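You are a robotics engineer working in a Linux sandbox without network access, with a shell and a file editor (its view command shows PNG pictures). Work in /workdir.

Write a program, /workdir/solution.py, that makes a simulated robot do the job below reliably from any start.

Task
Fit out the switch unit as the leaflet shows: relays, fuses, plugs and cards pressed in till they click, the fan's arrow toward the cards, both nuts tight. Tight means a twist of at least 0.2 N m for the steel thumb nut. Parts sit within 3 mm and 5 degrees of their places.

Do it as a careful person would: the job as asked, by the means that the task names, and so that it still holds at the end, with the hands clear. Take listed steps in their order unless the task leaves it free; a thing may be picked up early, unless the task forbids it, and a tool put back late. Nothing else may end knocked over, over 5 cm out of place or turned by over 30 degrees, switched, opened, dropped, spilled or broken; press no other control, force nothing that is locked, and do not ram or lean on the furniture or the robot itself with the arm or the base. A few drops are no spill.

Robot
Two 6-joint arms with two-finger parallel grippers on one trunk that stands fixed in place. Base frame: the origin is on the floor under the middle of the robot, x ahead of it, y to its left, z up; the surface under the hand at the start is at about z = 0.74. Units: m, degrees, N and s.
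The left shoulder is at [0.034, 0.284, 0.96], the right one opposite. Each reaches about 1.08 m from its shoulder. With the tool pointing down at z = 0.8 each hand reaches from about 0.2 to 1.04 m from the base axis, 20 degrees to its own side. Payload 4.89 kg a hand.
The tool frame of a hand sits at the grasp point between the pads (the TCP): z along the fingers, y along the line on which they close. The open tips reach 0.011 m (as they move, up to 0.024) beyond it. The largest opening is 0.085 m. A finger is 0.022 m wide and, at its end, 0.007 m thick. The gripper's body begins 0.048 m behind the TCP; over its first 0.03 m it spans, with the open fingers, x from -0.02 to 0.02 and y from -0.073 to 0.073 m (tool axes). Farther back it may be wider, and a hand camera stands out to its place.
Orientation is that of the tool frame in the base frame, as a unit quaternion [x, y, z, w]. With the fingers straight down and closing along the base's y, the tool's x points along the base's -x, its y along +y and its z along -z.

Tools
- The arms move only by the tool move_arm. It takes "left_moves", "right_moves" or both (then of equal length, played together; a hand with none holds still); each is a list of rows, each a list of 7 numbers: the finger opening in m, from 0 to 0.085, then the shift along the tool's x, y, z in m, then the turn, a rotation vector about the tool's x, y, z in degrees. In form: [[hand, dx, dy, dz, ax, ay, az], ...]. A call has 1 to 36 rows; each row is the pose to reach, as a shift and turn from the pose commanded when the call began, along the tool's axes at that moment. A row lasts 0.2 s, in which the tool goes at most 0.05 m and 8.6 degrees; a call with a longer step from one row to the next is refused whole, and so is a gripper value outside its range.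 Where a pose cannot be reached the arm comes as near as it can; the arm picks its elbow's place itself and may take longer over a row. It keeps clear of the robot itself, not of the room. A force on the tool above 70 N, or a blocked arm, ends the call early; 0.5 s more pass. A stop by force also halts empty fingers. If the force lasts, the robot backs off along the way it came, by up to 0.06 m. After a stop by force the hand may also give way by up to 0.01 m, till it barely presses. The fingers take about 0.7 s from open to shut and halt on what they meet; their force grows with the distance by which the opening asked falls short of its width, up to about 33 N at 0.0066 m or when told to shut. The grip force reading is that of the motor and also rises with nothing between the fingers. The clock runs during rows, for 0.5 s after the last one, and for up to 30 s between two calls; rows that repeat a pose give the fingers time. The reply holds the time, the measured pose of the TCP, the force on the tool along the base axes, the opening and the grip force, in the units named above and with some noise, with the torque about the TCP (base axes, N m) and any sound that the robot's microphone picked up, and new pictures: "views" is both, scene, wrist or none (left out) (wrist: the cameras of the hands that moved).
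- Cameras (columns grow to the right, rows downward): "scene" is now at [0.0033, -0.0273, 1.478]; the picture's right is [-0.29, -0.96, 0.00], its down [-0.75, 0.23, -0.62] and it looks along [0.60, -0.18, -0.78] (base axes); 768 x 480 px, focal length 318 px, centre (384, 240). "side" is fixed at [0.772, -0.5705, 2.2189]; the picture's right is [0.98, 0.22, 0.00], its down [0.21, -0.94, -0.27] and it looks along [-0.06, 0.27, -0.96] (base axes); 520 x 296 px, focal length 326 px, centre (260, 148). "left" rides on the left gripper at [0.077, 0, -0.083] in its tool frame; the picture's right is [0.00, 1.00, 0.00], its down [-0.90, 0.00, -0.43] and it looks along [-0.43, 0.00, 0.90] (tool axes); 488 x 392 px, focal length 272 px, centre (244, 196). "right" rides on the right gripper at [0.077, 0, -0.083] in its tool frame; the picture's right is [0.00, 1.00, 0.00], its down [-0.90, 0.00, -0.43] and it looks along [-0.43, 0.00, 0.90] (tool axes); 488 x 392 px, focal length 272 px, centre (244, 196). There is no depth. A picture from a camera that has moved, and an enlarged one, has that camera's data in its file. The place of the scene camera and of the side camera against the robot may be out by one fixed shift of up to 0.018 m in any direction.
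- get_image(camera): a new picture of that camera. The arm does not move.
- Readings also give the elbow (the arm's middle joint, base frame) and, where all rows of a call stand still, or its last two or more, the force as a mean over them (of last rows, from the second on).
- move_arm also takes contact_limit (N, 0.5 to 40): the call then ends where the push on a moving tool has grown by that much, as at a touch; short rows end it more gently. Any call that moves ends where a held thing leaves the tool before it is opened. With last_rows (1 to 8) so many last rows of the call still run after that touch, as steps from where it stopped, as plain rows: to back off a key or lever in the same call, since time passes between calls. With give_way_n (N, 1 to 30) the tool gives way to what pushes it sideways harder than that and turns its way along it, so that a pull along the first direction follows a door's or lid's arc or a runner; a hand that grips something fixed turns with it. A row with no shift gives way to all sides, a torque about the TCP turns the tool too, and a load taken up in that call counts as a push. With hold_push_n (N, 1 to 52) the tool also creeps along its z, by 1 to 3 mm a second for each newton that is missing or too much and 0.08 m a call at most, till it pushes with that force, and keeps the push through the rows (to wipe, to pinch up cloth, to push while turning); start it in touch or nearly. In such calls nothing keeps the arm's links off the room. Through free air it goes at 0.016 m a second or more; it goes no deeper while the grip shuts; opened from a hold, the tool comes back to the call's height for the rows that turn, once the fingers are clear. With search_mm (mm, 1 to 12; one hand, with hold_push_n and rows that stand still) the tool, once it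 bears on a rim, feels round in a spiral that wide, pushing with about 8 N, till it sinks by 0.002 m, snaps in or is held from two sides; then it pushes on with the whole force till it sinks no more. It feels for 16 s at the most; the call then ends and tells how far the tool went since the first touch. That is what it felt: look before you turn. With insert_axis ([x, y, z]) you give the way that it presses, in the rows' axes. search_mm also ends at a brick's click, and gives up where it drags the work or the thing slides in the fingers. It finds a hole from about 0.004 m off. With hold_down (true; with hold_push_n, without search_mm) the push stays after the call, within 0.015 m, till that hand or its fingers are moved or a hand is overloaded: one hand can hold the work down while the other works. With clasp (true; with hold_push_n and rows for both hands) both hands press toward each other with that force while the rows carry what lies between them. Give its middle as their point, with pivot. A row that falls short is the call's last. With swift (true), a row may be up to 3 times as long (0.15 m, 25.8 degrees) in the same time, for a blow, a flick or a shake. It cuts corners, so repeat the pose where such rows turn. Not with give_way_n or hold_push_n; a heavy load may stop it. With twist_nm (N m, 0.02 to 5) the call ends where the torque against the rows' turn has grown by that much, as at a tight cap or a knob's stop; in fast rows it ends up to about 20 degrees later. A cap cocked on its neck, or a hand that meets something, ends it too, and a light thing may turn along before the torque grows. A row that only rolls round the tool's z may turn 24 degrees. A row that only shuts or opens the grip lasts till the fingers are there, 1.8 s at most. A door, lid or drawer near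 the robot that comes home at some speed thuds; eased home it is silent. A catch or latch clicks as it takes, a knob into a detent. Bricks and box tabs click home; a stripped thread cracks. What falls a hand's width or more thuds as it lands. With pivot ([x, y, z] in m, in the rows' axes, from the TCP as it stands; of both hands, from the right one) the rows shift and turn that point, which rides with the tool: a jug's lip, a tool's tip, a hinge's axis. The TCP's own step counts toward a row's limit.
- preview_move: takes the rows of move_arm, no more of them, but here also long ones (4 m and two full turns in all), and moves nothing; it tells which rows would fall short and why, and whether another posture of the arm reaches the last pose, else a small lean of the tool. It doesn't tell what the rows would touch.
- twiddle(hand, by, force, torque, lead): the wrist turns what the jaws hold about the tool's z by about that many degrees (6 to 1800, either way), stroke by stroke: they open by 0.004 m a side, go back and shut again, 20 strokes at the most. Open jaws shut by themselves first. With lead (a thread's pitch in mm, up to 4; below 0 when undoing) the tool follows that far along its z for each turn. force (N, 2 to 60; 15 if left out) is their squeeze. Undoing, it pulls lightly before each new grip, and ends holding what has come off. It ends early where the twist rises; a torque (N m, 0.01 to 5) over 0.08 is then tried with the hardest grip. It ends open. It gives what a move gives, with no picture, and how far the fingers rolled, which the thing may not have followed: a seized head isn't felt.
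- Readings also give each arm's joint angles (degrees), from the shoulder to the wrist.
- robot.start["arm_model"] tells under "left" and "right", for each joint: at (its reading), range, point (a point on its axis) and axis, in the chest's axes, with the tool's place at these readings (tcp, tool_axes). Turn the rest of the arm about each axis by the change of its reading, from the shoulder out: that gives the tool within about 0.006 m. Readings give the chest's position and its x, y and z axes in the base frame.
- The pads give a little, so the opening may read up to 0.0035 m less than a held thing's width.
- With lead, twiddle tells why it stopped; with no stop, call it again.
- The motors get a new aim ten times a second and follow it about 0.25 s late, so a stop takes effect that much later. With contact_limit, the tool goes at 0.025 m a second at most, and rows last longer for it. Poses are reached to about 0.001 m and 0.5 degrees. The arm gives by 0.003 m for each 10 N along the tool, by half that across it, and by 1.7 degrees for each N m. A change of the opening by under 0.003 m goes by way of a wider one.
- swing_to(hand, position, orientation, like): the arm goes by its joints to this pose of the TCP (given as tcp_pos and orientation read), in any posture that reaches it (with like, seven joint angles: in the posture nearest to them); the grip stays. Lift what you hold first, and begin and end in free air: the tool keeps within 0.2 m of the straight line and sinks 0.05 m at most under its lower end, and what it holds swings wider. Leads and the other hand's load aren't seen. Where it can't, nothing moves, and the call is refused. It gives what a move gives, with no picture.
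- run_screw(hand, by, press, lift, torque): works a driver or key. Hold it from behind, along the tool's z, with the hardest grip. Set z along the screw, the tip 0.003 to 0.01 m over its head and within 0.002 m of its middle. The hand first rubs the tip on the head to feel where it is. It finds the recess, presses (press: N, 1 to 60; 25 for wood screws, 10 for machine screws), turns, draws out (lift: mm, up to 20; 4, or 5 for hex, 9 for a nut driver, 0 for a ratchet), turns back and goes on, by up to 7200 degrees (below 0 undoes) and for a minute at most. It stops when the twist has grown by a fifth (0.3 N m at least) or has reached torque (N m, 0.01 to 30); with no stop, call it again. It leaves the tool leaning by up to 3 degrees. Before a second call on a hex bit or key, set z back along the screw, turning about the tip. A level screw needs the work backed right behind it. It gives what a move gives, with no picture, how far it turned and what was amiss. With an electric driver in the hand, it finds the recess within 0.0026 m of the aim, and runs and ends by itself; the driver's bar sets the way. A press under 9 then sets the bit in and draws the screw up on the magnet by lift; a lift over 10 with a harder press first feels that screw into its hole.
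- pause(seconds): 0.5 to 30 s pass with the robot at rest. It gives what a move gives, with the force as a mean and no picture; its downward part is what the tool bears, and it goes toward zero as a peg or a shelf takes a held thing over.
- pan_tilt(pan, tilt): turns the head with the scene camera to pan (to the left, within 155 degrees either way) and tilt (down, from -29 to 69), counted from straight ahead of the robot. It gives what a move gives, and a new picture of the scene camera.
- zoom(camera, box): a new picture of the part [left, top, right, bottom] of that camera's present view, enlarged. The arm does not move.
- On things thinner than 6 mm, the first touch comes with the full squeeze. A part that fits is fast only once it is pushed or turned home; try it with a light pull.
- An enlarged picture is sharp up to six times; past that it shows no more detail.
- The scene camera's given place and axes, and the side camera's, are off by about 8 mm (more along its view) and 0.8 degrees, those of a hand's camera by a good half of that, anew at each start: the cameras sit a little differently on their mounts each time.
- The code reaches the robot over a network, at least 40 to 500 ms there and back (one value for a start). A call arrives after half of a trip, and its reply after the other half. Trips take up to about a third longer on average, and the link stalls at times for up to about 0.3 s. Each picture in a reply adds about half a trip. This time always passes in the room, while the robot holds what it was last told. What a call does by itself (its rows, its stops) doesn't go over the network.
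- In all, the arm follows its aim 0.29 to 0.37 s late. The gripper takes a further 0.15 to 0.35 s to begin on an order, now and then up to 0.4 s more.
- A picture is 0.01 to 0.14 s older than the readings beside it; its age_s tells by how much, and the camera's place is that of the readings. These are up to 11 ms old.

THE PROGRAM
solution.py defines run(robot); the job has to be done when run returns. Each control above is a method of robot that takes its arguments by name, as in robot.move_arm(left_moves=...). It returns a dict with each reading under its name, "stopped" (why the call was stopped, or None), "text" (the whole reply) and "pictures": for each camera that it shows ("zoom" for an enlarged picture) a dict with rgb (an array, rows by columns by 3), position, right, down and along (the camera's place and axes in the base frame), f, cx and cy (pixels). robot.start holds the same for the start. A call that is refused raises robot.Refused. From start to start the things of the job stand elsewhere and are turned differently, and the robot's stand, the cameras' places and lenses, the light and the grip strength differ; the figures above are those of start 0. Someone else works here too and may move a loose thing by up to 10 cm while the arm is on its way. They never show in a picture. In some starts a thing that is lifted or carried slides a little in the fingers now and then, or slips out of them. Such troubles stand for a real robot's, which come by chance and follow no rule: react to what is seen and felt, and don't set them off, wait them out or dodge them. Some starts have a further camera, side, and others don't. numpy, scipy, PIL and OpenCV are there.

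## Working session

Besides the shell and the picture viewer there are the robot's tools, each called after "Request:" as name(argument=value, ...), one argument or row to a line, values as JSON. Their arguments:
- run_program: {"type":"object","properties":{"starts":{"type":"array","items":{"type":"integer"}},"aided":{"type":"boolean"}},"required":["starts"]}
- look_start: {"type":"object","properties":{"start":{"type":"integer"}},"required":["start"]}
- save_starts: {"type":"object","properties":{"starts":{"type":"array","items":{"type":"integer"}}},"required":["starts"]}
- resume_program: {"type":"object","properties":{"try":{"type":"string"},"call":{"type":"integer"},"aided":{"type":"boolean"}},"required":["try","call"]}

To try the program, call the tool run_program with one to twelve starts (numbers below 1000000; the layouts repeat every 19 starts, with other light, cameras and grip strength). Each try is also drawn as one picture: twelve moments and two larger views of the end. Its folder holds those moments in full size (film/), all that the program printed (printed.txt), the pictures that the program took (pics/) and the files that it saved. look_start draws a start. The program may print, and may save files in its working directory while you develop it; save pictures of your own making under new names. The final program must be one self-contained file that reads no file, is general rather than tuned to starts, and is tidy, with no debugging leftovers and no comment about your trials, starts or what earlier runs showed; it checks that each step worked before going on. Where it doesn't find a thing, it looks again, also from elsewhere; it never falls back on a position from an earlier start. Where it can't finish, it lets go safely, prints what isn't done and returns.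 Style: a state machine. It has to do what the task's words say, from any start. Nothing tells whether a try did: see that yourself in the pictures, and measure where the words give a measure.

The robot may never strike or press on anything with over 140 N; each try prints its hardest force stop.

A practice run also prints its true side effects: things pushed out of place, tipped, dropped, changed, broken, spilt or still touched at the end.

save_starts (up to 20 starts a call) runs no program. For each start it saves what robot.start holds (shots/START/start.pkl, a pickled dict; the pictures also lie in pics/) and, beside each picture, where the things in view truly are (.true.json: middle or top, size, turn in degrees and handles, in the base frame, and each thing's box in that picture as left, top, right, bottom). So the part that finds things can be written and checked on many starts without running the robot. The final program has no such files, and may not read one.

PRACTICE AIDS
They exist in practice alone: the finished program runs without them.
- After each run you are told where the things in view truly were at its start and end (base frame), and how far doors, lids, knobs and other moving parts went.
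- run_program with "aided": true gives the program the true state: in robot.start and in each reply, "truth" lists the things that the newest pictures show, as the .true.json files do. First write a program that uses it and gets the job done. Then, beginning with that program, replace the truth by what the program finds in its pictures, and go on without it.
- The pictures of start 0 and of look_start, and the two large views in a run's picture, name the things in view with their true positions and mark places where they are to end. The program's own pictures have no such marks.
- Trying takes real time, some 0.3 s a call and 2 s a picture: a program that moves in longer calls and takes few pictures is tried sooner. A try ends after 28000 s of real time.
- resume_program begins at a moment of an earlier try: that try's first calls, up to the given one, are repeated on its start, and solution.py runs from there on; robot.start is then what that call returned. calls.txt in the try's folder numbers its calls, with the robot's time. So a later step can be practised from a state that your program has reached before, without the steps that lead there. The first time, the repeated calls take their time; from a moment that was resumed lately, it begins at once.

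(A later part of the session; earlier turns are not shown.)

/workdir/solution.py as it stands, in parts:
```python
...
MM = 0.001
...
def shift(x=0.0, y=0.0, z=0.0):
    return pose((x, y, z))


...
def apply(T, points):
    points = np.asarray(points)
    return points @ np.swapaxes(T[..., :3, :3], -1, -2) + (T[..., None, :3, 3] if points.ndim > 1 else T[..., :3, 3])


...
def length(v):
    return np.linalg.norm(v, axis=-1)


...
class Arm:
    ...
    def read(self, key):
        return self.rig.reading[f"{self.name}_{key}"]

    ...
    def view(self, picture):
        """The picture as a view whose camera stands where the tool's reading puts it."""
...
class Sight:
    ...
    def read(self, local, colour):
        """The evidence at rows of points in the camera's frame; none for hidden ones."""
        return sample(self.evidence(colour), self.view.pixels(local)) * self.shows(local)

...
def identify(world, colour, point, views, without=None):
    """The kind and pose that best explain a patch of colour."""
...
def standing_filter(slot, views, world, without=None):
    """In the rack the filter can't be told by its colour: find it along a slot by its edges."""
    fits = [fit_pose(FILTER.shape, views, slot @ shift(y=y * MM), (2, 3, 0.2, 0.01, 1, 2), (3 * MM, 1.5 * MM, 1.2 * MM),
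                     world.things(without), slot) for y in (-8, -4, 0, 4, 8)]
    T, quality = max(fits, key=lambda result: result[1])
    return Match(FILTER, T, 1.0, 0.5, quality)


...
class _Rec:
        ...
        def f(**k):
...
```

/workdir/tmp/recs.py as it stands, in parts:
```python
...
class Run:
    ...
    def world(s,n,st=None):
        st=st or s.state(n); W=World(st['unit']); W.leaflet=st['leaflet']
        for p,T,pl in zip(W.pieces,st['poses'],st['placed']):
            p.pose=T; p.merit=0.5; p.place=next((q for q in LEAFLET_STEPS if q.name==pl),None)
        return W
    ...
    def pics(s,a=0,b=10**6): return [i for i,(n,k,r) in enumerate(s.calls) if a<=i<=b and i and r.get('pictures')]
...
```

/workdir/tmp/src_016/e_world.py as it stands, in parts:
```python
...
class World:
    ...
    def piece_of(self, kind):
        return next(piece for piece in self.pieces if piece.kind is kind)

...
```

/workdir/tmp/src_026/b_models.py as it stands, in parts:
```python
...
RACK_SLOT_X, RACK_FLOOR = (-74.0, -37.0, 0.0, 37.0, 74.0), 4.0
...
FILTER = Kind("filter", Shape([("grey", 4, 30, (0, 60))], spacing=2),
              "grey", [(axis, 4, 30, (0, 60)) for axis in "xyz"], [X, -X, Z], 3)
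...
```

View /workdir/tmp/a.png

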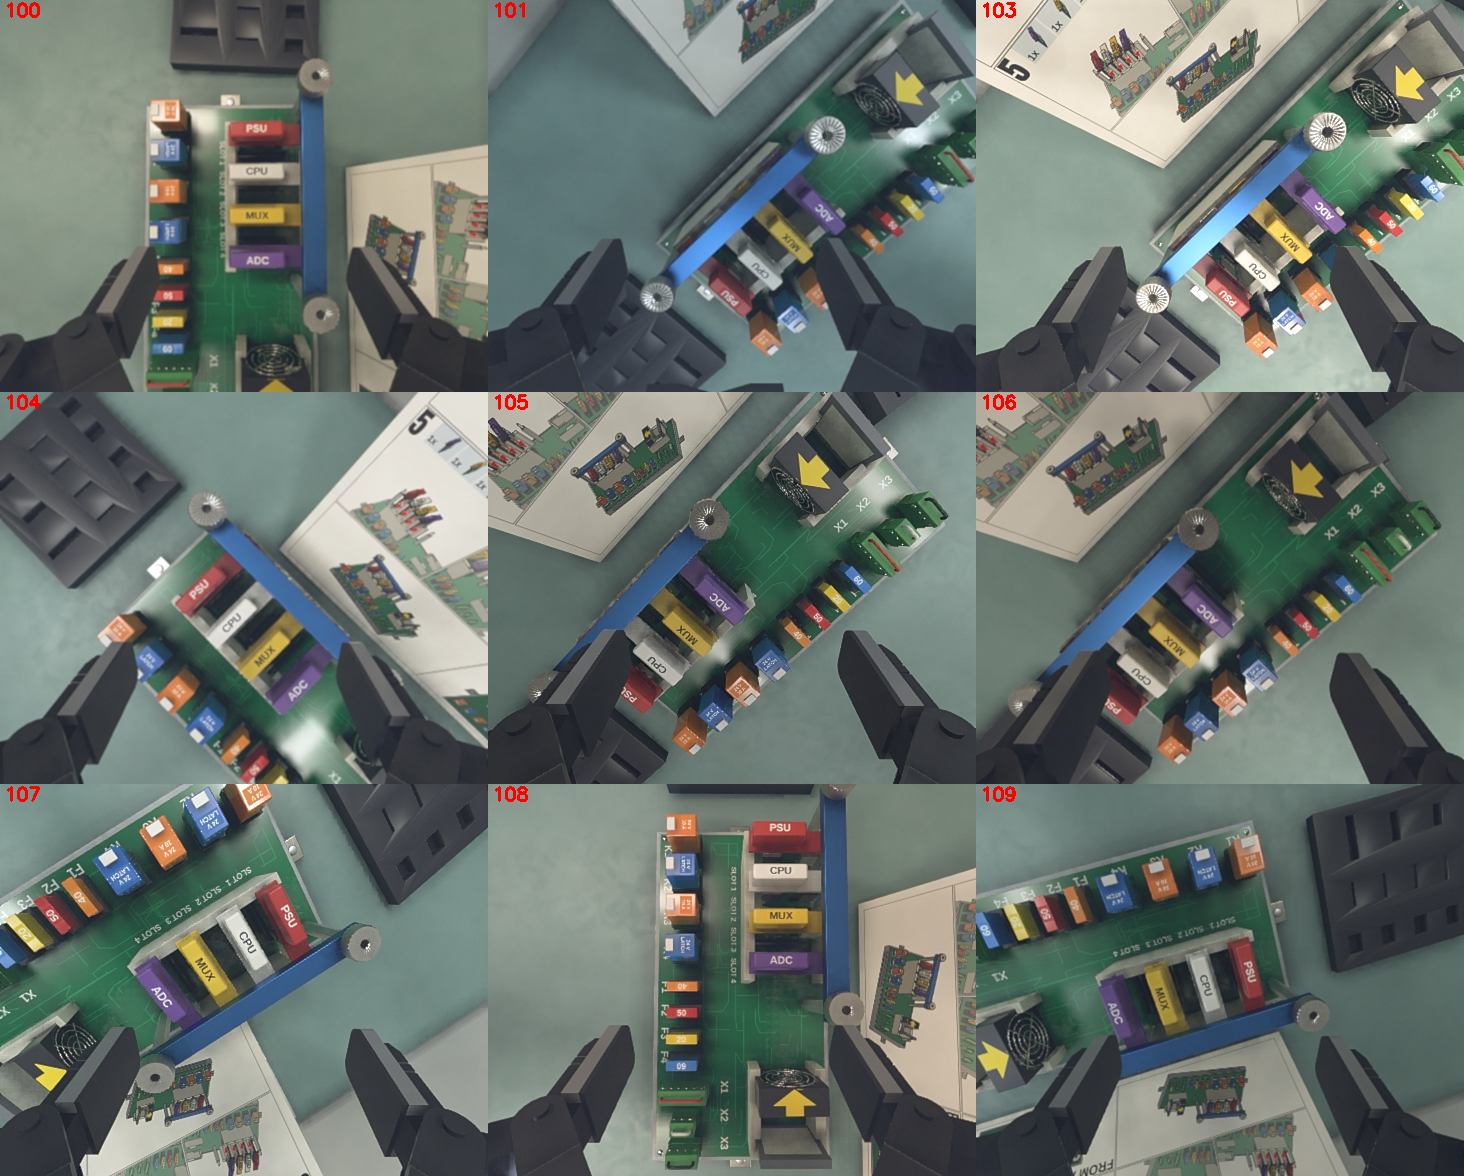

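```bash
cd /workdir; export OMP_NUM_THREADS=1 OPENBLAS_NUM_THREADS=1; grep -n "POST_Y" src/b_models.py | head -2; cat > tmp/f3.py <<'E'
__name__='x'
exec(open('/workdir/tmp/n1.py').read())
R=Run('026_start102')
for a,b in ((500,502),(513,515),(539,541),(552,554)):
    W=R.world(a); f=W.piece_of(FILTER); m=identify(W,'grey',f.heart,[R.view(a),R.view(b)],f)
    print(a,m.kind and (round(m.purity,2),round(m.quality,2),np.round(apply(m.pose,FILTER.shape.middle),3)))
# empty slots vs the filter's, in the close-ups of the rack
for s in (100,103,105,106,108,109):
    R=Run(f'026_start{s}'); st=[e[2] for e in R.logs if e[2].get('state')=='inspect' and e[2]['place']=='filter'][0]
    W=R.world(0,st); f=W.piece_of(FILTER); vs=[R.view(i) for i in R.pics(st['n']+1)[:2]]; T=f.pose; f.pose=None
    slots=[W.rack.pose @ shift(x * MM, 0, RACK_FLOOR * MM) for x in RACK_SLOT_X]
    print(s,[f"{standing_filter(sl,vs,W).quality:.2f}{'*' if length(sl[:3,3]-T[:3,3])<0.015 else ''}" for sl in slots])
E
timeout 120 python3 tmp/f3.py; ./build.sh final; grep -n "log(\|\blog\b" solution.py; awk 'length>132' solution.py; sed -n 1,30p solution.py
```

```text
15:POST_X, POST_Y, POST_TOP, STUD_TOP = (-161.0, 15.0), 72.1, 75.7, 94.0
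36:        boxes += [("dull", around(x, 6), around(POST_Y, 6), (0, POST_TOP)),
500 None
513 None
539 None
552 (np.float64(0.37), np.float64(0.35), array([ 0.828, -0.343,  0.763]))
100 ['0.31', '0.28', '0.17', '0.23', '0.65*']
103 ['0.34', '0.37', '0.20', '0.28', '0.67*']
105 ['0.33', '0.35', '0.24', '0.27', '0.69*']
106 ['0.32', '0.33', '0.19', '0.30', '0.67*']
108 ['0.28', '0.27', '0.22', '0.31', '0.70*']
109 ['0.21', '0.31', '0.20', '0.21', '0.64*']
2470 solution.py
"""Fits out the switch unit: relays, fuses, plugs, cards, fan, filter, retaining bar and thumb nuts.

The hand cameras are calibrated on the unit and survey the bench. A state machine then takes each part
through plan, grip, carry, insert and verify, by way of the bench where one grip or one hand won't do.
"""

import collections
import contextlib
import functools
import itertools

import cv2
import numpy as np
from scipy.spatial.transform import Rotation

cv2.setNumThreads(1)

MM = 0.001
X, Y, Z = np.eye(3)


# ---------------------------------------------------------------- poses (4 x 4, or stacks of them)

def pose(position=(0, 0, 0), rotation=np.eye(3)):
    T = np.zeros(np.broadcast_shapes(np.shape(position)[:-1], np.shape(rotation)[:-2]) + (4, 4))
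    T[..., :3, :3], T[..., :3, 3], T[..., 3, 3] = rotation, position, 1
    return T


def shift(x=0.0, y=0.0, z=0.0):
```

Request:
run_program(
  starts=[102,110,111,112,113,114,115,116,117,118,119],
  aided=false,
)

```text
start 102: the program ran to its end; ended at 1730 s after 703 calls; force stops 0; side effects: none; picture: runs/027_start102/film.png
truly, at the start (base frame, m): black fan cassette middle [0.461, -0.505, 0.77], turned 57.0 degrees; grey air filter middle [0.698, -0.416, 0.774], turned -101.0 degrees; blue retaining bar middle [0.613, -0.424, 0.745], turned -84.0 degrees; orange relay middle [0.706, 0.408, 0.763], turned -1.0 degrees; blue relay middle [0.364, 0.171, 0.763], turned -80.0 degrees; orange relay middle [0.854, 0.277, 0.763], turned 163.0 degrees; blue relay middle [0.542, -0.048, 0.763], turned 72.0 degrees; orange blade fuse middle [0.449, 0.102, 0.744], turned -51.0 degrees; red blade fuse middle [0.442, 0.277, 0.744], turned 119.0 degrees; yellow blade fuse middle [0.816, 0.1, 0.744], turned -123.0 degrees; blue blade fuse middle [0.477, -0.029, 0.744], turned -102.0 degrees; long link plug middle [0.802, 0.218, 0.758], turned -66.0 degrees; short link plug middle [0.628, 0.145, 0.758], turned -44.0 degrees; medium link plug middle [0.789, 0.268, 0.758], turned 76.0 degrees; red plug-in card middle [0.712, -0.344, 0.789], turned -101.0 degrees; white plug-in card middle [0.705, -0.381, 0.789], turned -101.0 degrees
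truly, at the end (base frame, m): black fan cassette middle [0.698, -0.146, 0.802], turned -90.0 degrees; grey air filter middle [0.698, -0.196, 0.802], turned 89.0 degrees; blue retaining bar middle [0.727, 0.022, 0.851], turned -90.0 degrees; orange relay middle [0.597, 0.028, 0.799], turned -90.0 degrees; blue relay middle [0.597, -0.01, 0.799], turned -90.0 degrees; orange relay middle [0.597, 0.104, 0.799], turned -90.0 degrees; blue relay middle [0.597, 0.066, 0.799], turned -90.0 degrees; orange blade fuse middle [0.597, -0.047, 0.79], turned 90.0 degrees; red blade fuse middle [0.597, -0.072, 0.79], turned 90.0 degrees; yellow blade fuse middle [0.597, -0.097, 0.791], turned 90.0 degrees; blue blade fuse middle [0.597, -0.122, 0.79], turned 90.0 degrees; long link plug middle [0.597, -0.154, 0.792], turned -90.0 degrees; short link plug middle [0.597, -0.183, 0.792], turned 90.0 degrees; medium link plug middle [0.597, -0.212, 0.792], turned -90.0 degrees; red plug-in card middle [0.698, 0.073, 0.819], turned -90.0 degrees; white plug-in card middle [0.698, 0.039, 0.818], turned -90.0 degrees
fuse F2: the fingers have missed the red fuse
the unit is fitted out

start 110: the program ran to its end; ended at 1560 s after 736 calls; force stops 0; side effects: none; picture: runs/027_start110/film.png
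truly, at the start (base frame, m): black fan cassette middle [0.618, -0.443, 0.77], turned 153.0 degrees; grey air filter middle [0.759, -0.359, 0.774], turned -81.0 degrees; blue retaining bar middle [0.505, -0.201, 0.745], turned 82.0 degrees; orange relay middle [0.858, 0.482, 0.763], turned 128.0 degrees; blue relay middle [0.545, 0.391, 0.763], turned -80.0 degrees; orange relay middle [0.906, 0.401, 0.763], turned -116.0 degrees; blue relay middle [0.902, 0.26, 0.763], turned 38.0 degrees; orange blade fuse middle [0.873, 0.343, 0.744], turned -139.0 degrees; red blade fuse middle [0.559, 0.319, 0.744], turned 159.0 degrees; yellow blade fuse middle [0.635, 0.255, 0.744], turned 81.0 degrees; blue blade fuse middle [0.525, 0.184, 0.744], turned -165.0 degrees; long link plug middle [0.541, 0.493, 0.758], turned 44.0 degrees; short link plug middle [0.837, 0.171, 0.758], turned 66.0 degrees; medium link plug middle [0.886, 0.208, 0.758], turned -175.0 degrees; red plug-in card middle [0.749, -0.286, 0.789], turned -81.0 degrees; white plug-in card middle [0.754, -0.323, 0.789], turned -81.0 degrees
truly, at the end (base frame, m): black fan cassette middle [0.748, -0.046, 0.802], turned -90.0 degrees; grey air filter middle [0.748, -0.096, 0.802], turned 90.0 degrees; blue retaining bar middle [0.776, 0.123, 0.851], turned 90.0 degrees; orange relay middle [0.647, 0.204, 0.798], turned -90.0 degrees; blue relay middle [0.647, 0.09, 0.799], turned -90.0 degrees; orange relay middle [0.647, 0.128, 0.798], turned -90.0 degrees; blue relay middle [0.647, 0.166, 0.798], turned -90.0 degrees; orange blade fuse middle [0.647, 0.053, 0.79], turned 90.0 degrees; red blade fuse middle [0.647, 0.028, 0.79], turned 90.0 degrees; yellow blade fuse middle [0.647, 0.003, 0.79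], turned 90.0 degrees; blue blade fuse middle [0.647, -0.022, 0.79], turned 90.0 degrees; long link plug middle [0.647, -0.054, 0.792], turned -90.0 degrees; short link plug middle [0.647, -0.083, 0.792], turned -90.0 degrees; medium link plug middle [0.647, -0.112, 0.792], turned 90.0 degrees; red plug-in card middle [0.748, 0.173, 0.818], turned -90.0 degrees; white plug-in card middle [0.748, 0.139, 0.819], turned -90.0 degrees
the unit is fitted out

start 111: the program ran to its end; ended at 1508 s after 701 calls; force stops 0; side effects: none; picture: runs/027_start111/film.png
truly, at the start (base frame, m): black fan cassette middle [0.598, -0.067, 0.77], turned -132.0 degrees; grey air filter middle [0.821, -0.457, 0.774], turned -92.0 degrees; blue retaining bar middle [0.683, -0.377, 0.745], turned -102.0 degrees; orange relay middle [0.881, 0.18, 0.763], turned -130.0 degrees; blue relay middle [0.508, 0.204, 0.763], turned 49.0 degrees; orange relay middle [0.751, 0.396, 0.763], turned -17.0 degrees; blue relay middle [0.601, 0.186, 0.763], turned -148.0 degrees; orange blade fuse middle [0.621, 0.131, 0.744], turned 136.0 degrees; red blade fuse middle [0.554, 0.325, 0.744], turned 118.0 degrees; yellow blade fuse middle [0.696, 0.38, 0.744], turned -97.0 degrees; blue blade fuse middle [0.63, 0.327, 0.744], turned -74.0 degrees; long link plug middle [0.542, 0.03, 0.758], turned 178.0 degrees; short link plug middle [0.696, 0.414, 0.758], turned 21.0 degrees; medium link plug middle [0.906, 0.388, 0.758], turned 138.0 degrees; red plug-in card middle [0.823, -0.384, 0.789], turned -92.0 degrees; white plug-in card middle [0.822, -0.421, 0.789], turned -92.0 degrees
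truly, at the end (base frame, m): black fan cassette middle [0.798, -0.146, 0.802], turned -90.0 degrees; grey air filter middle [0.798, -0.196, 0.802], turned 90.0 degrees; blue retaining bar middle [0.827, 0.022, 0.851], turned -90.0 degrees; orange relay middle [0.697, 0.104, 0.799], turned -90.0 degrees; blue relay middle [0.697, -0.01, 0.799], turned -90.0 degrees; orange relay middle [0.697, 0.028, 0.798], turned -90.0 degrees; blue relay middle [0.697, 0.066, 0.799], turned -90.0 degrees; orange blade fuse middle [0.697, -0.047, 0.79], turned 90.0 degrees; red blade fuse middle [0.697, -0.072, 0.79], turned 90.0 degrees; yellow blade fuse middle [0.697, -0.097, 0.79], turned -90.0 degrees; blue blade fuse middle [0.697, -0.122, 0.79], turned 90.0 degrees; long link plug middle [0.697, -0.154, 0.793], turned -90.0 degrees; short link plug middle [0.697, -0.183, 0.792], turned -90.0 degrees; medium link plug middle [0.697, -0.212, 0.792], turned 89.0 degrees; red plug-in card middle [0.798, 0.073, 0.818], turned -90.0 degrees; white plug-in card middle [0.798, 0.039, 0.819], turned -90.0 degrees
left nut: the fingers have missed the nut
the unit is fitted out

start 112: the program ran to its end; ended at 1668 s after 799 calls; force stops 0; side effects: none; picture: runs/027_start112/film.png
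truly, at the start (base frame, m): black fan cassette middle [0.647, -0.196, 0.77], turned -113.0 degrees; grey air filter middle [0.808, -0.421, 0.774], turned -93.0 degrees; blue retaining bar middle [0.657, -0.422, 0.745], turned -91.0 degrees; orange relay middle [0.827, 0.196, 0.763], turned 71.0 degrees; blue relay middle [0.613, 0.302, 0.763], turned 141.0 degrees; orange relay middle [0.994, 0.392, 0.763], turned 104.0 degrees; blue relay middle [0.985, 0.208, 0.763], turned 89.0 degrees; orange blade fuse middle [0.876, 0.089, 0.744], turned -150.0 degrees; red blade fuse middle [0.737, 0.452, 0.744], turned 77.0 degrees; yellow blade fuse middle [0.574, 0.116, 0.744], turned -95.0 degrees; blue blade fuse middle [0.617, 0.199, 0.744], turned -172.0 degrees; long link plug middle [0.504, 0.401, 0.758], turned 123.0 degrees; short link plug middle [0.644, 0.098, 0.758], turned 121.0 degrees; medium link plug middle [0.63, 0.147, 0.758], turned 180.0 degrees; red plug-in card middle [0.812, -0.347, 0.789], turned -93.0 degrees; white plug-in card middle [0.81, -0.384, 0.789], turned -93.0 degrees
truly, at the end (base frame, m): black fan cassette middle [0.798, -0.096, 0.802], turned -90.0 degrees; grey air filter middle [0.798, -0.146, 0.802], turned 90.0 degrees; blue retaining bar middle [0.827, 0.071, 0.851], turned 90.0 degrees; orange relay middle [0.697, 0.154, 0.799], turned -90.0 degrees; blue relay middle [0.697, 0.116, 0.799], turned -90.0 degrees; orange relay middle [0.697, 0.078, 0.799], turned -90.0 degrees; blue relay middle [0.697, 0.04, 0.799], turned -90.0 degrees; orange blade fuse middle [0.697, 0.003, 0.79], turned -90.0 degrees; red blade fuse middle [0.697, -0.022, 0.79], turned 90.0 degrees; yellow blade fuse middle [0.697, -0.047, 0.79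], turned 90.0 degrees; blue blade fuse middle [0.697, -0.072, 0.79], turned 90.0 degrees; long link plug middle [0.697, -0.104, 0.792], turned 90.0 degrees; short link plug middle [0.697, -0.133, 0.792], turned 90.0 degrees; medium link plug middle [0.697, -0.162, 0.792], turned -90.0 degrees; red plug-in card middle [0.798, 0.123, 0.819], turned -90.0 degrees; white plug-in card middle [0.798, 0.089, 0.818], turned -90.0 degrees
the unit is fitted out

start 113: the program ran to its end; ended at 1971 s after 838 calls; force stops 0; side effects: none; picture: runs/027_start113/film.png
truly, at the start (base frame, m): black fan cassette middle [0.466, -0.16, 0.77], turned 128.0 degrees; grey air filter middle [0.664, -0.6, 0.774], turned -94.0 degrees; blue retaining bar middle [0.419, -0.371, 0.745], turned -89.0 degrees; orange relay middle [0.786, 0.012, 0.763], turned -64.0 degrees; blue relay middle [0.451, 0.003, 0.763], turned -154.0 degrees; orange relay middle [0.819, 0.194, 0.763], turned -175.0 degrees; blue relay middle [0.821, 0.281, 0.763], turned 44.0 degrees; orange blade fuse middle [0.518, -0.053, 0.744], turned 99.0 degrees; red blade fuse middle [0.466, 0.08, 0.744], turned 165.0 degrees; yellow blade fuse middle [0.734, 0.051, 0.744], turned -1.0 degrees; blue blade fuse middle [0.434, -0.065, 0.744], turned -25.0 degrees; long link plug middle [0.791, 0.063, 0.758], turned -130.0 degrees; short link plug middle [0.618, 0.049, 0.758], turned -28.0 degrees; medium link plug middle [0.706, 0.065, 0.749], turned 172.0 degrees; red plug-in card middle [0.668, -0.527, 0.789], turned -94.0 degrees; white plug-in card middle [0.666, -0.564, 0.789], turned -94.0 degrees
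truly, at the end (base frame, m): black fan cassette middle [0.698, -0.246, 0.802], turned -90.0 degrees; grey air filter middle [0.698, -0.296, 0.802], turned 90.0 degrees; blue retaining bar middle [0.727, -0.077, 0.851], turned 90.0 degrees; orange relay middle [0.597, -0.072, 0.798], turned -90.0 degrees; blue relay middle [0.597, -0.034, 0.799], turned -90.0 degrees; orange relay middle [0.597, 0.004, 0.799], turned -90.0 degrees; blue relay middle [0.597, -0.11, 0.799], turned -90.0 degrees; orange blade fuse middle [0.597, -0.147, 0.79], turned 90.0 degrees; red blade fuse middle [0.597, -0.172, 0.79], turned 90.0 degrees; yellow blade fuse middle [0.597, -0.197, 0.79], turned 90.0 degrees; blue blade fuse middle [0.597, -0.222, 0.79], turned 90.0 degrees; long link plug middle [0.597, -0.254, 0.792], turned -90.0 degrees; short link plug middle [0.597, -0.283, 0.792], turned -90.0 degrees; medium link plug middle [0.597, -0.312, 0.793], turned -90.0 degrees; red plug-in card middle [0.698, -0.027, 0.818], turned -90.0 degrees; white plug-in card middle [0.698, -0.061, 0.818], turned -90.0 degrees
fuse F1: the fingers have missed the orange fuse
fuse F1: the fingers have missed the orange fuse
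left nut: row 1 steps farther than a row can; nothing moved
the unit is fitted out

start 114: the program ran to its end; ended at 1773 s after 760 calls; force stops 0; side effects: none; picture: runs/027_start114/film.png
truly, at the start (base frame, m): black fan cassette middle [0.568, -0.233, 0.77], turned 25.0 degrees; grey air filter middle [0.661, -0.53, 0.774], turned -111.0 degrees; blue retaining bar middle [0.586, -0.647, 0.745], turned 36.0 degrees; orange relay middle [0.863, 0.016, 0.763], turned -25.0 degrees; blue relay middle [0.698, 0.31, 0.751], turned -95.0 degrees; orange relay middle [0.915, 0.175, 0.763], turned -118.0 degrees; blue relay middle [0.83, 0.218, 0.763], turned -147.0 degrees; orange blade fuse middle [0.985, 0.095, 0.744], turned 27.0 degrees; red blade fuse middle [0.551, -0.024, 0.744], turned -29.0 degrees; yellow blade fuse middle [0.568, 0.288, 0.744], turned 164.0 degrees; blue blade fuse middle [0.702, 0.054, 0.748], turned -84.0 degrees; long link plug middle [0.468, 0.199, 0.758], turned 13.0 degrees; short link plug middle [0.777, 0.043, 0.758], turned -61.0 degrees; medium link plug middle [0.563, 0.047, 0.758], turned -5.0 degrees; red plug-in card middle [0.687, -0.461, 0.789], turned -111.0 degrees; white plug-in card middle [0.674, -0.496, 0.789], turned -111.0 degrees
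truly, at the end (base frame, m): black fan cassette middle [0.748, -0.246, 0.802], turned -90.0 degrees; grey air filter middle [0.748, -0.296, 0.802], turned 89.0 degrees; blue retaining bar middle [0.776, -0.077, 0.851], turned 90.0 degrees; orange relay middle [0.647, 0.004, 0.799], turned -90.0 degrees; blue relay middle [0.647, -0.109, 0.799], turned -90.0 degrees; orange relay middle [0.647, -0.072, 0.799], turned -90.0 degrees; blue relay middle [0.647, -0.034, 0.798], turned -90.0 degrees; orange blade fuse middle [0.647, -0.147, 0.79], turned 90.0 degrees; red blade fuse middle [0.647, -0.172, 0.79], turned 90.0 degrees; yellow blade fuse middle [0.647, -0.197, 0.79], turned 90.0 degrees; blue blade fuse middle [0.647, -0.222, 0.79], turned 90.0 degrees; long link plug middle [0.647, -0.254, 0.792], turned 90.0 degrees; short link plug middle [0.647, -0.283, 0.792], turned 90.0 degrees; medium link plug middle [0.647, -0.312, 0.792], turned -90.0 degrees; red plug-in card middle [0.748, -0.027, 0.819], turned -90.0 degrees; white plug-in card middle [0.748, -0.061, 0.818], turned -90.0 degrees
the unit is fitted out

start 115: the program ran to its end; ended at 1587 s after 703 calls; force stops 0; side effects: none; picture: runs/027_start115/film.png
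truly, at the start (base frame, m): black fan cassette middle [0.465, 0.067, 0.77], turned -35.0 degrees; grey air filter middle [0.75, -0.194, 0.774], turned -93.0 degrees; blue retaining bar middle [0.637, -0.077, 0.745], turned -93.0 degrees; orange relay middle [0.436, 0.484, 0.763], turned -141.0 degrees; blue relay middle [0.879, 0.556, 0.763], turned 27.0 degrees; orange relay middle [0.535, 0.57, 0.763], turned -81.0 degrees; blue relay middle [0.559, 0.203, 0.763], turned 47.0 degrees; orange blade fuse middle [0.54, 0.649, 0.744], turned 74.0 degrees; red blade fuse middle [0.829, 0.367, 0.744], turned 153.0 degrees; yellow blade fuse middle [0.572, 0.344, 0.744], turned 63.0 degrees; blue blade fuse middle [0.705, 0.689, 0.744], turned 4.0 degrees; long link plug middle [0.788, 0.457, 0.758], turned 131.0 degrees; short link plug middle [0.873, 0.509, 0.758], turned 153.0 degrees; medium link plug middle [0.577, 0.464, 0.758], turned 101.0 degrees; red plug-in card middle [0.754, -0.121, 0.789], turned -93.0 degrees; white plug-in card middle [0.752, -0.158, 0.789], turned -93.0 degrees
truly, at the end (base frame, m): black fan cassette middle [0.748, 0.154, 0.802], turned -90.0 degrees; grey air filter middle [0.748, 0.104, 0.802], turned 90.0 degrees; blue retaining bar middle [0.777, 0.322, 0.851], turned -90.0 degrees; orange relay middle [0.647, 0.404, 0.799], turned -90.0 degrees; blue relay middle [0.647, 0.366, 0.799], turned -90.0 degrees; orange relay middle [0.647, 0.328, 0.799], turned -90.0 degrees; blue relay middle [0.647, 0.29, 0.799], turned -90.0 degrees; orange blade fuse middle [0.647, 0.253, 0.79], turned 90.0 degrees; red blade fuse middle [0.647, 0.228, 0.79], turned -90.0 degrees; yellow blade fuse middle [0.647, 0.203, 0.79], turned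 90.0 degrees; blue blade fuse middle [0.647, 0.178, 0.791], turned 90.0 degrees; long link plug middle [0.647, 0.146, 0.792], turned 90.0 degrees; short link plug middle [0.647, 0.117, 0.792], turned 91.0 degrees; medium link plug middle [0.647, 0.088, 0.792], turned -90.0 degrees; red plug-in card middle [0.748, 0.373, 0.819], turned -90.0 degrees; white plug-in card middle [0.748, 0.339, 0.819], turned -90.0 degrees
the unit is fitted out

start 116: the program ran to its end; ended at 1348 s after 707 calls; force stops 1, the hardest at 103 N; side effects: none; picture: runs/027_start116/film.png
truly, at the start (base frame, m): black fan cassette middle [0.526, -0.329, 0.77], turned -61.0 degrees; grey air filter middle [0.766, -0.494, 0.774], turned -93.0 degrees; blue retaining bar middle [0.653, -0.404, 0.745], turned -72.0 degrees; orange relay middle [0.491, 0.215, 0.763], turned -91.0 degrees; blue relay middle [0.511, 0.137, 0.763], turned -14.0 degrees; orange relay middle [0.728, 0.153, 0.763], turned 19.0 degrees; blue relay middle [0.596, -0.009, 0.763], turned 1.0 degrees; orange blade fuse middle [0.698, 0.21, 0.744], turned 151.0 degrees; red blade fuse middle [0.544, 0.061, 0.744], turned -43.0 degrees; yellow blade fuse middle [0.565, 0.133, 0.744], turned 67.0 degrees; blue blade fuse middle [0.67, 0.369, 0.762], turned -95.0 degrees; long link plug middle [0.806, 0.168, 0.758], turned -155.0 degrees; short link plug middle [0.931, 0.309, 0.758], turned -36.0 degrees; medium link plug middle [0.854, 0.146, 0.758], turned 165.0 degrees; red plug-in card middle [0.769, -0.421, 0.789], turned -93.0 degrees; white plug-in card middle [0.768, -0.458, 0.789], turned -93.0 degrees
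truly, at the end (base frame, m): black fan cassette middle [0.526, -0.329, 0.77], turned -61.0 degrees; grey air filter middle [0.766, -0.494, 0.774], turned -93.0 degrees; blue retaining bar middle [0.653, -0.404, 0.745], turned -72.0 degrees; orange relay middle [0.647, 0.028, 0.799], turned -90.0 degrees; blue relay middle [0.647, 0.066, 0.799], turned -90.0 degrees; orange relay middle [0.647, 0.101, 0.8], turned -90.0 degrees; blue relay middle [0.647, -0.01, 0.799], turned -90.0 degrees; orange blade fuse middle [0.647, -0.047, 0.79], turned 90.0 degrees; red blade fuse middle [0.647, -0.072, 0.79], turned 90.0 degrees; yellow blade fuse middle [0.647, -0.097, 0.79], turned 90.0 degrees; blue blade fuse middle [0.552, 0.245, 0.772], turned -69.0 degrees; long link plug middle [0.821, 0.151, 0.747], turned -128.0 degrees; short link plug middle [0.931, 0.309, 0.758], turned -36.0 degrees; medium link plug middle [0.875, 0.14, 0.747], turned 165.0 degrees; red plug-in card middle [0.769, -0.421, 0.789], turned -93.0 degrees; white plug-in card middle [0.768, -0.458, 0.789], turned -93.0 degrees
fuse F4: the blue fuse has slipped out
fuse F4: the blue fuse has slipped out
fuse F4: the blue fuse has slipped out
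fuse F4: the blue fuse has slipped out
fuse F4: the fingers have met something
fuse F4: the blue fuse has slipped out
fuse F4: the blue fuse is nowhere to be seen
fuse F4: the blue fuse has slipped out
not done: fuse F4, plug X1, plug X2, plug X3, card in slot 1, card in slot 2, card in slot 3, card in slot 4, filter, fan, bar, left nut, right nut

start 117: the program ran to its end; ended at 1586 s after 705 calls; force stops 0; side effects: none; picture: runs/027_start117/film.png
truly, at the start (base frame, m): black fan cassette middle [0.453, -0.379, 0.77], turned 111.0 degrees; grey air filter middle [0.7, -0.553, 0.774], turned -94.0 degrees; blue retaining bar middle [0.597, -0.435, 0.745], turned -77.0 degrees; orange relay middle [0.827, 0.059, 0.763], turned 153.0 degrees; blue relay middle [0.783, 0.267, 0.763], turned -28.0 degrees; orange relay middle [0.779, 0.026, 0.763], turned 157.0 degrees; blue relay middle [0.486, 0.109, 0.763], turned 32.0 degrees; orange blade fuse middle [0.43, -0.011, 0.744], turned 50.0 degrees; red blade fuse middle [0.539, 0.003, 0.744], turned -178.0 degrees; yellow blade fuse middle [0.538, -0.056, 0.744], turned 111.0 degrees; blue blade fuse middle [0.554, 0.313, 0.744], turned -152.0 degrees; long link plug middle [0.495, 0.173, 0.758], turned -132.0 degrees; short link plug middle [0.517, 0.266, 0.758], turned -67.0 degrees; medium link plug middle [0.903, 0.087, 0.758], turned -81.0 degrees; red plug-in card middle [0.705, -0.48, 0.789], turned -94.0 degrees; white plug-in card middle [0.703, -0.517, 0.789], turned -94.0 degrees
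truly, at the end (base frame, m): black fan cassette middle [0.699, -0.246, 0.802], turned -90.0 degrees; grey air filter middle [0.698, -0.295, 0.802], turned 90.0 degrees; blue retaining bar middle [0.727, -0.077, 0.851], turned -90.0 degrees; orange relay middle [0.597, -0.072, 0.798], turned -90.0 degrees; blue relay middle [0.597, -0.109, 0.799], turned -90.0 degrees; orange relay middle [0.597, 0.004, 0.799], turned -90.0 degrees; blue relay middle [0.597, -0.034, 0.799], turned -90.0 degrees; orange blade fuse middle [0.597, -0.147, 0.79], turned 90.0 degrees; red blade fuse middle [0.598, -0.172, 0.791], turned 90.0 degrees; yellow blade fuse middle [0.597, -0.197, 0.79], turned 90.0 degrees; blue blade fuse middle [0.597, -0.222, 0.79], turned 90.0 degrees; long link plug middle [0.597, -0.254, 0.792], turned -90.0 degrees; short link plug middle [0.597, -0.283, 0.792], turned -90.0 degrees; medium link plug middle [0.597, -0.312, 0.792], turned -89.0 degrees; red plug-in card middle [0.698, -0.027, 0.818], turned -90.0 degrees; white plug-in card middle [0.698, -0.061, 0.818], turned -90.0 degrees
the unit is fitted out

start 118: the program ran to its end; ended at 1641 s after 739 calls; force stops 0; side effects: none; picture: runs/027_start118/film.png
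truly, at the start (base frame, m): black fan cassette middle [0.728, -0.496, 0.77], turned -135.0 degrees; grey air filter middle [0.832, -0.385, 0.774], turned -90.0 degrees; blue retaining bar middle [0.692, -0.336, 0.745], turned -89.0 degrees; orange relay middle [0.867, 0.207, 0.763], turned -5.0 degrees; blue relay middle [0.637, 0.094, 0.763], turned 60.0 degrees; orange relay middle [0.941, 0.163, 0.763], turned -139.0 degrees; blue relay middle [0.588, 0.416, 0.763], turned 179.0 degrees; orange blade fuse middle [0.553, 0.038, 0.744], turned 24.0 degrees; red blade fuse middle [0.643, 0.409, 0.744], turned 152.0 degrees; yellow blade fuse middle [0.796, 0.202, 0.744], turned -88.0 degrees; blue blade fuse middle [0.636, 0.264, 0.744], turned 2.0 degrees; long link plug middle [0.896, 0.341, 0.758], turned -32.0 degrees; short link plug middle [0.572, 0.16, 0.758], turned -119.0 degrees; medium link plug middle [0.893, 0.409, 0.758], turned 30.0 degrees; red plug-in card middle [0.832, -0.312, 0.789], turned -90.0 degrees; white plug-in card middle [0.832, -0.349, 0.789], turned -90.0 degrees
truly, at the end (base frame, m): black fan cassette middle [0.798, -0.095, 0.802], turned -90.0 degrees; grey air filter middle [0.798, -0.146, 0.802], turned 91.0 degrees; blue retaining bar middle [0.825, 0.072, 0.851], turned 90.0 degrees; orange relay middle [0.697, 0.154, 0.799], turned -90.0 degrees; blue relay middle [0.697, 0.116, 0.799], turned -90.0 degrees; orange relay middle [0.697, 0.079, 0.799], turned -90.0 degrees; blue relay middle [0.697, 0.04, 0.798], turned -90.0 degrees; orange blade fuse middle [0.697, 0.003, 0.79], turned 90.0 degrees; red blade fuse middle [0.697, -0.022, 0.79], turned -90.0 degrees; yellow blade fuse middle [0.697, -0.047, 0.79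], turned -90.0 degrees; blue blade fuse middle [0.697, -0.072, 0.79], turned -90.0 degrees; long link plug middle [0.697, -0.104, 0.792], turned -90.0 degrees; short link plug middle [0.697, -0.133, 0.792], turned 90.0 degrees; medium link plug middle [0.697, -0.162, 0.792], turned -90.0 degrees; red plug-in card middle [0.798, 0.123, 0.818], turned -90.0 degrees; white plug-in card middle [0.798, 0.089, 0.819], turned -90.0 degrees
fuse F1: the fingers have missed the orange fuse
the unit is fitted out

start 119: the program ran to its end; ended at 1598 s after 687 calls; force stops 0; side effects: none; picture: runs/027_start119/film.png
truly, at the start (base frame, m): black fan cassette middle [0.533, -0.298, 0.77], turned -18.0 degrees; grey air filter middle [0.716, -0.336, 0.774], turned -84.0 degrees; blue retaining bar middle [0.593, -0.29, 0.745], turned -81.0 degrees; orange relay middle [0.535, 0.354, 0.763], turned 39.0 degrees; blue relay middle [0.478, 0.152, 0.763], turned -109.0 degrees; orange relay middle [0.503, 0.508, 0.763], turned -156.0 degrees; blue relay middle [0.488, 0.209, 0.763], turned -55.0 degrees; orange blade fuse middle [0.504, 0.064, 0.744], turned -131.0 degrees; red blade fuse middle [0.6, 0.265, 0.744], turned -20.0 degrees; yellow blade fuse middle [0.465, 0.358, 0.744], turned -45.0 degrees; blue blade fuse middle [0.725, 0.252, 0.744], turned 51.0 degrees; long link plug middle [0.833, 0.497, 0.758], turned -97.0 degrees; short link plug middle [0.487, 0.271, 0.758], turned -174.0 degrees; medium link plug middle [0.859, 0.427, 0.758], turned -10.0 degrees; red plug-in card middle [0.709, -0.263, 0.789], turned -84.0 degrees; white plug-in card middle [0.712, -0.3, 0.789], turned -84.0 degrees
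truly, at the end (base frame, m): black fan cassette middle [0.698, -0.046, 0.802], turned -89.0 degrees; grey air filter middle [0.698, -0.096, 0.802], turned 90.0 degrees; blue retaining bar middle [0.727, 0.123, 0.851], turned 90.0 degrees; orange relay middle [0.597, 0.204, 0.798], turned -90.0 degrees; blue relay middle [0.597, 0.166, 0.799], turned -90.0 degrees; orange relay middle [0.597, 0.128, 0.799], turned -90.0 degrees; blue relay middle [0.597, 0.09, 0.798], turned -90.0 degrees; orange blade fuse middle [0.597, 0.053, 0.79], turned 90.0 degrees; red blade fuse middle [0.597, 0.028, 0.79], turned 90.0 degrees; yellow blade fuse middle [0.597, 0.003, 0.79], turned 90.0 degrees; blue blade fuse middle [0.597, -0.022, 0.79], turned -90.0 degrees; long link plug middle [0.597, -0.054, 0.792], turned 90.0 degrees; short link plug middle [0.597, -0.083, 0.792], turned 90.0 degrees; medium link plug middle [0.597, -0.112, 0.792], turned -90.0 degrees; red plug-in card middle [0.698, 0.173, 0.818], turned -90.0 degrees; white plug-in card middle [0.698, 0.139, 0.818], turned -90.0 degrees
the unit is fitted out
```

```bash
cd /workdir; cp -r src tmp/src_027; cp solution.py tmp/solution_027.py; cd runs/027_start116; head -5 calls.txt | cut -c1-250; wc -l calls.txt; ls pics | wc -l; ls pics | sed -n '1,6p;200,204p'; grep -n -i "stop\|thud" calls.txt | cut -c1-200 | head -30
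```

```text
1 3.3 s move_arm
2 6.4 s move_arm
3 6.8 s get_image
4 11.9 s move_arm
5 12.3 s get_image
707 calls.txt
548
000_left.json
000_left.png
000_right.json
000_right.png
000_scene.json
000_scene.png
356_left.png
359_left.json
359_left.png
361_zoom.json
361_zoom.png
```

View /workdir/runs/027_start116/film.png

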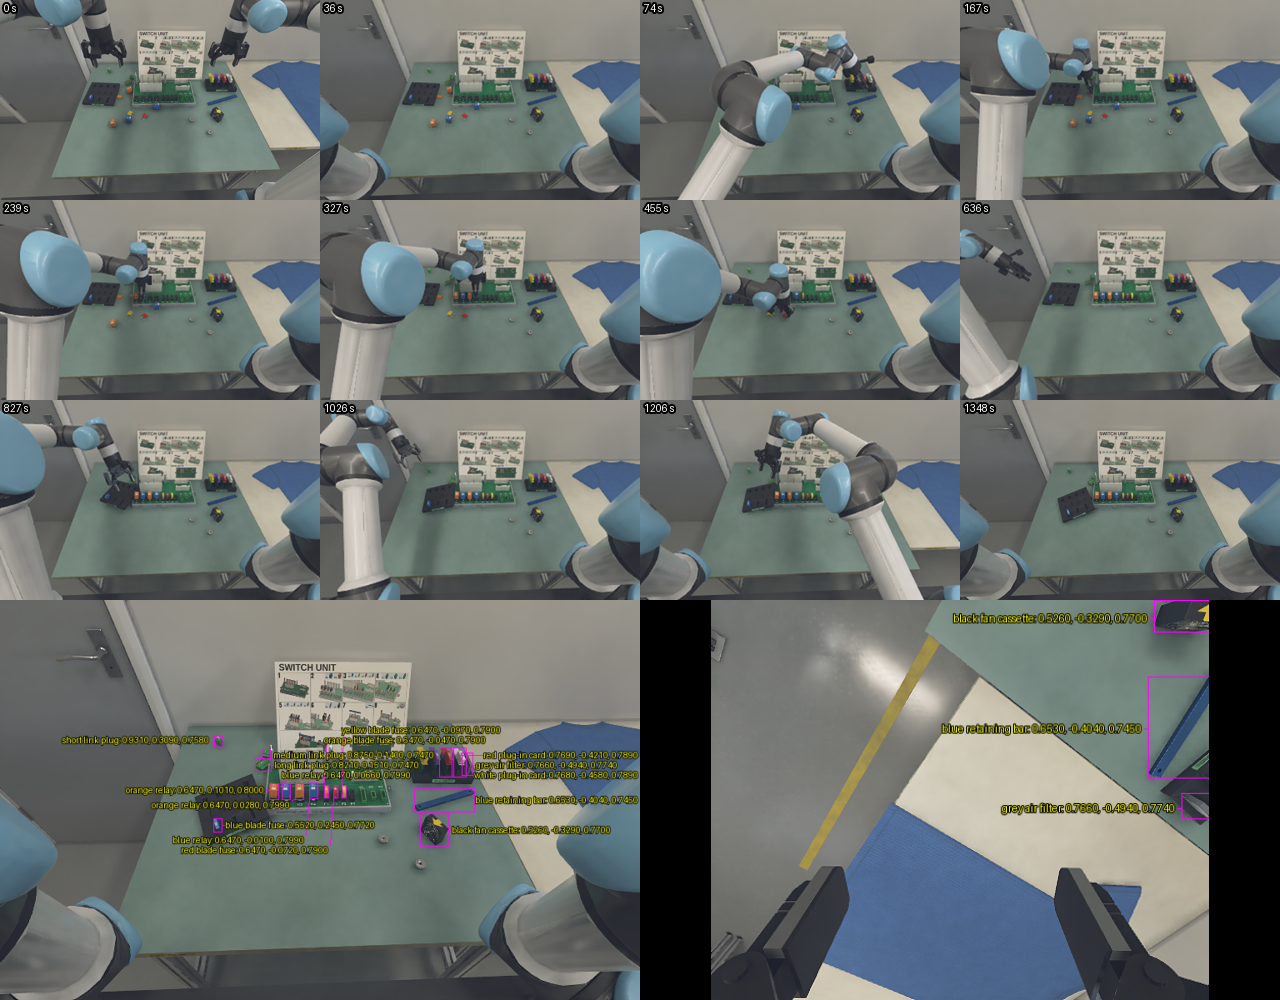

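```bash
cd /workdir; export OMP_NUM_THREADS=1 OPENBLAS_NUM_THREADS=1; for r in runs/0{1[3-9],2[0-5]}_start{2,21,40,59}; do [ -f $r/log.txt ] && { echo == $r; grep -A9 "INSPECT fuse F4" $r/log.txt | grep -v "found\|shown" | head -8 | cut -c1-170; }; done 2>/dev/null; awk '$2>575 && $2<720' runs/027_start116/calls.txt | awk '{printf "%s:%s:%s ", $1,$2,substr($4,1,4)}'
```

```text
== runs/014_start2
== runs/019_start2
== runs/020_start2
== runs/024_start2
== runs/025_start21
[539] INSPECT fuse F4 blue fuse t=968.1 cpu=114 mem=340
[544]   seen blue fuse p0.73 q0.56 off 0 at [-419.8 -35.1  32.0] E[-0.6 -0.2 0.6] tilt 0/0 yaw -95/-95
[544]   plan blue fuse 1.2 left lean 0 w 29+16 skew 0 
[546]   hover q0.70 p0.85 d[ 0.4 -0.1 0.0]
[550]   gripped w 28.9 F[-2.9, -0.7, 0.8] held-plan [0.5 0.0 0.3]
[552]   measure q0.29 [-0.1 0.0 0.1][-0.0 -1.8 -0.0] now E[ 1.5 -0.5 -0.3] tilt 1/8 yaw -95/-95
[553]   ! move_arm heard: thud; stopped in row 13 (left hand): the held thing left the tool; the commanded pose is now the measured one
[553] DROPPED blue fuse [-249.9 -41.7 157.5]
== runs/025_start40
267:579.9:move 268:584.4:move 269:584.8:zoom 270:586.6:move 271:589.3:move 272:591.2:move 273:593.1:move 274:594.9:move 275:595.3:zoom 276:601.0:move 277:601.4:zoom 278:603.4:move 279:604.9:move 280:606.4:move 281:607.9:move 282:610.1:move 283:614.4:move 284:615.9:move 285:617.5:move 286:619.4:move 287:619.8:zoom 288:622.1:move 289:622.5:zoom 290:626.0:move 291:626.4:zoom 292:632.2:move 293:635.5:move 294:635.9:zoom 295:640.8:move 296:641.2:zoom 297:643.0:move 298:645.7:move 299:647.8:move 300:650.3:move 301:652.2:move 302:652.6:zoom 303:656.7:move 304:658.2:move 305:660.0:move 306:661.9:move 307:662.3:get_ 308:664.0:move 309:664.4:get_ 310:666.1:move 311:666.5:get_ 312:668.2:move 313:668.6:get_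 314:671.1:move 315:671.5:get_ 316:679.2:move 317:679.5:zoom 318:682.0:move 319:682.4:zoom 320:687.6:move 321:688.0:zoom 322:690.5:move 323:690.9:zoom 324:694.2:move 325:694.6:zoom 326:697.1:move 327:697.5:zoom 328:702.7:move 329:703.1:zoom 330:704.9:move 331:707.5:move 332:709.4:move 333:712.1:move 334:714.3:move 335:714.7:zoom 336:717.7:move 337:719.2:move 
```

```bash
cd /workdir; export OMP_NUM_THREADS=1 OPENBLAS_NUM_THREADS=1; for r in runs/0*_start{2,21,40,59}; do [ -f $r/log.txt ] && { echo == $r; grep -A7 "INSPECT .*blue fuse" $r/log.txt | grep -v "found\|shown" | head -7 | cut -c1-170; }; done 2>/dev/null | head -60; python3 - <<'E'
import cv2,glob,numpy as np
ims=[]
for n in (289,291,294,296,302,307,317,319,321,327,329,335):
    f=glob.glob(f'/workdir/runs/027_start116/pics/{n:03d}_*.png')
    im=cv2.resize(cv2.imread(f[0]),(366,294),interpolation=cv2.INTER_AREA); cv2.putText(im,str(n),(4,16),0,0.6,(0,0,255),2); ims.append(im)
cv2.imwrite('/workdir/tmp/a.png',np.vstack([np.hstack(ims[i:i+4]) for i in (0,4,8)]))
E
```

```text
== runs/014_start2
== runs/019_start2
== runs/020_start2
== runs/024_start2
== runs/025_start21
[539] INSPECT fuse F4 blue fuse t=968.1 cpu=114 mem=340
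[544]   seen blue fuse p0.73 q0.56 off 0 at [-419.8 -35.1  32.0] E[-0.6 -0.2 0.6] tilt 0/0 yaw -95/-95
[544]   plan blue fuse 1.2 left lean 0 w 29+16 skew 0 
[546]   hover q0.70 p0.85 d[ 0.4 -0.1 0.0]
[550]   gripped w 28.9 F[-2.9, -0.7, 0.8] held-plan [0.5 0.0 0.3]
[552]   measure q0.29 [-0.1 0.0 0.1][-0.0 -1.8 -0.0] now E[ 1.5 -0.5 -0.3] tilt 1/8 yaw -95/-95
[553]   ! move_arm heard: thud; stopped in row 13 (left hand): the held thing left the tool; the commanded pose is now the measured one
== runs/025_start40Traceback (most recent call last):
  File "<stdin>", line 5, in <module>
IndexError: list index out of range
```

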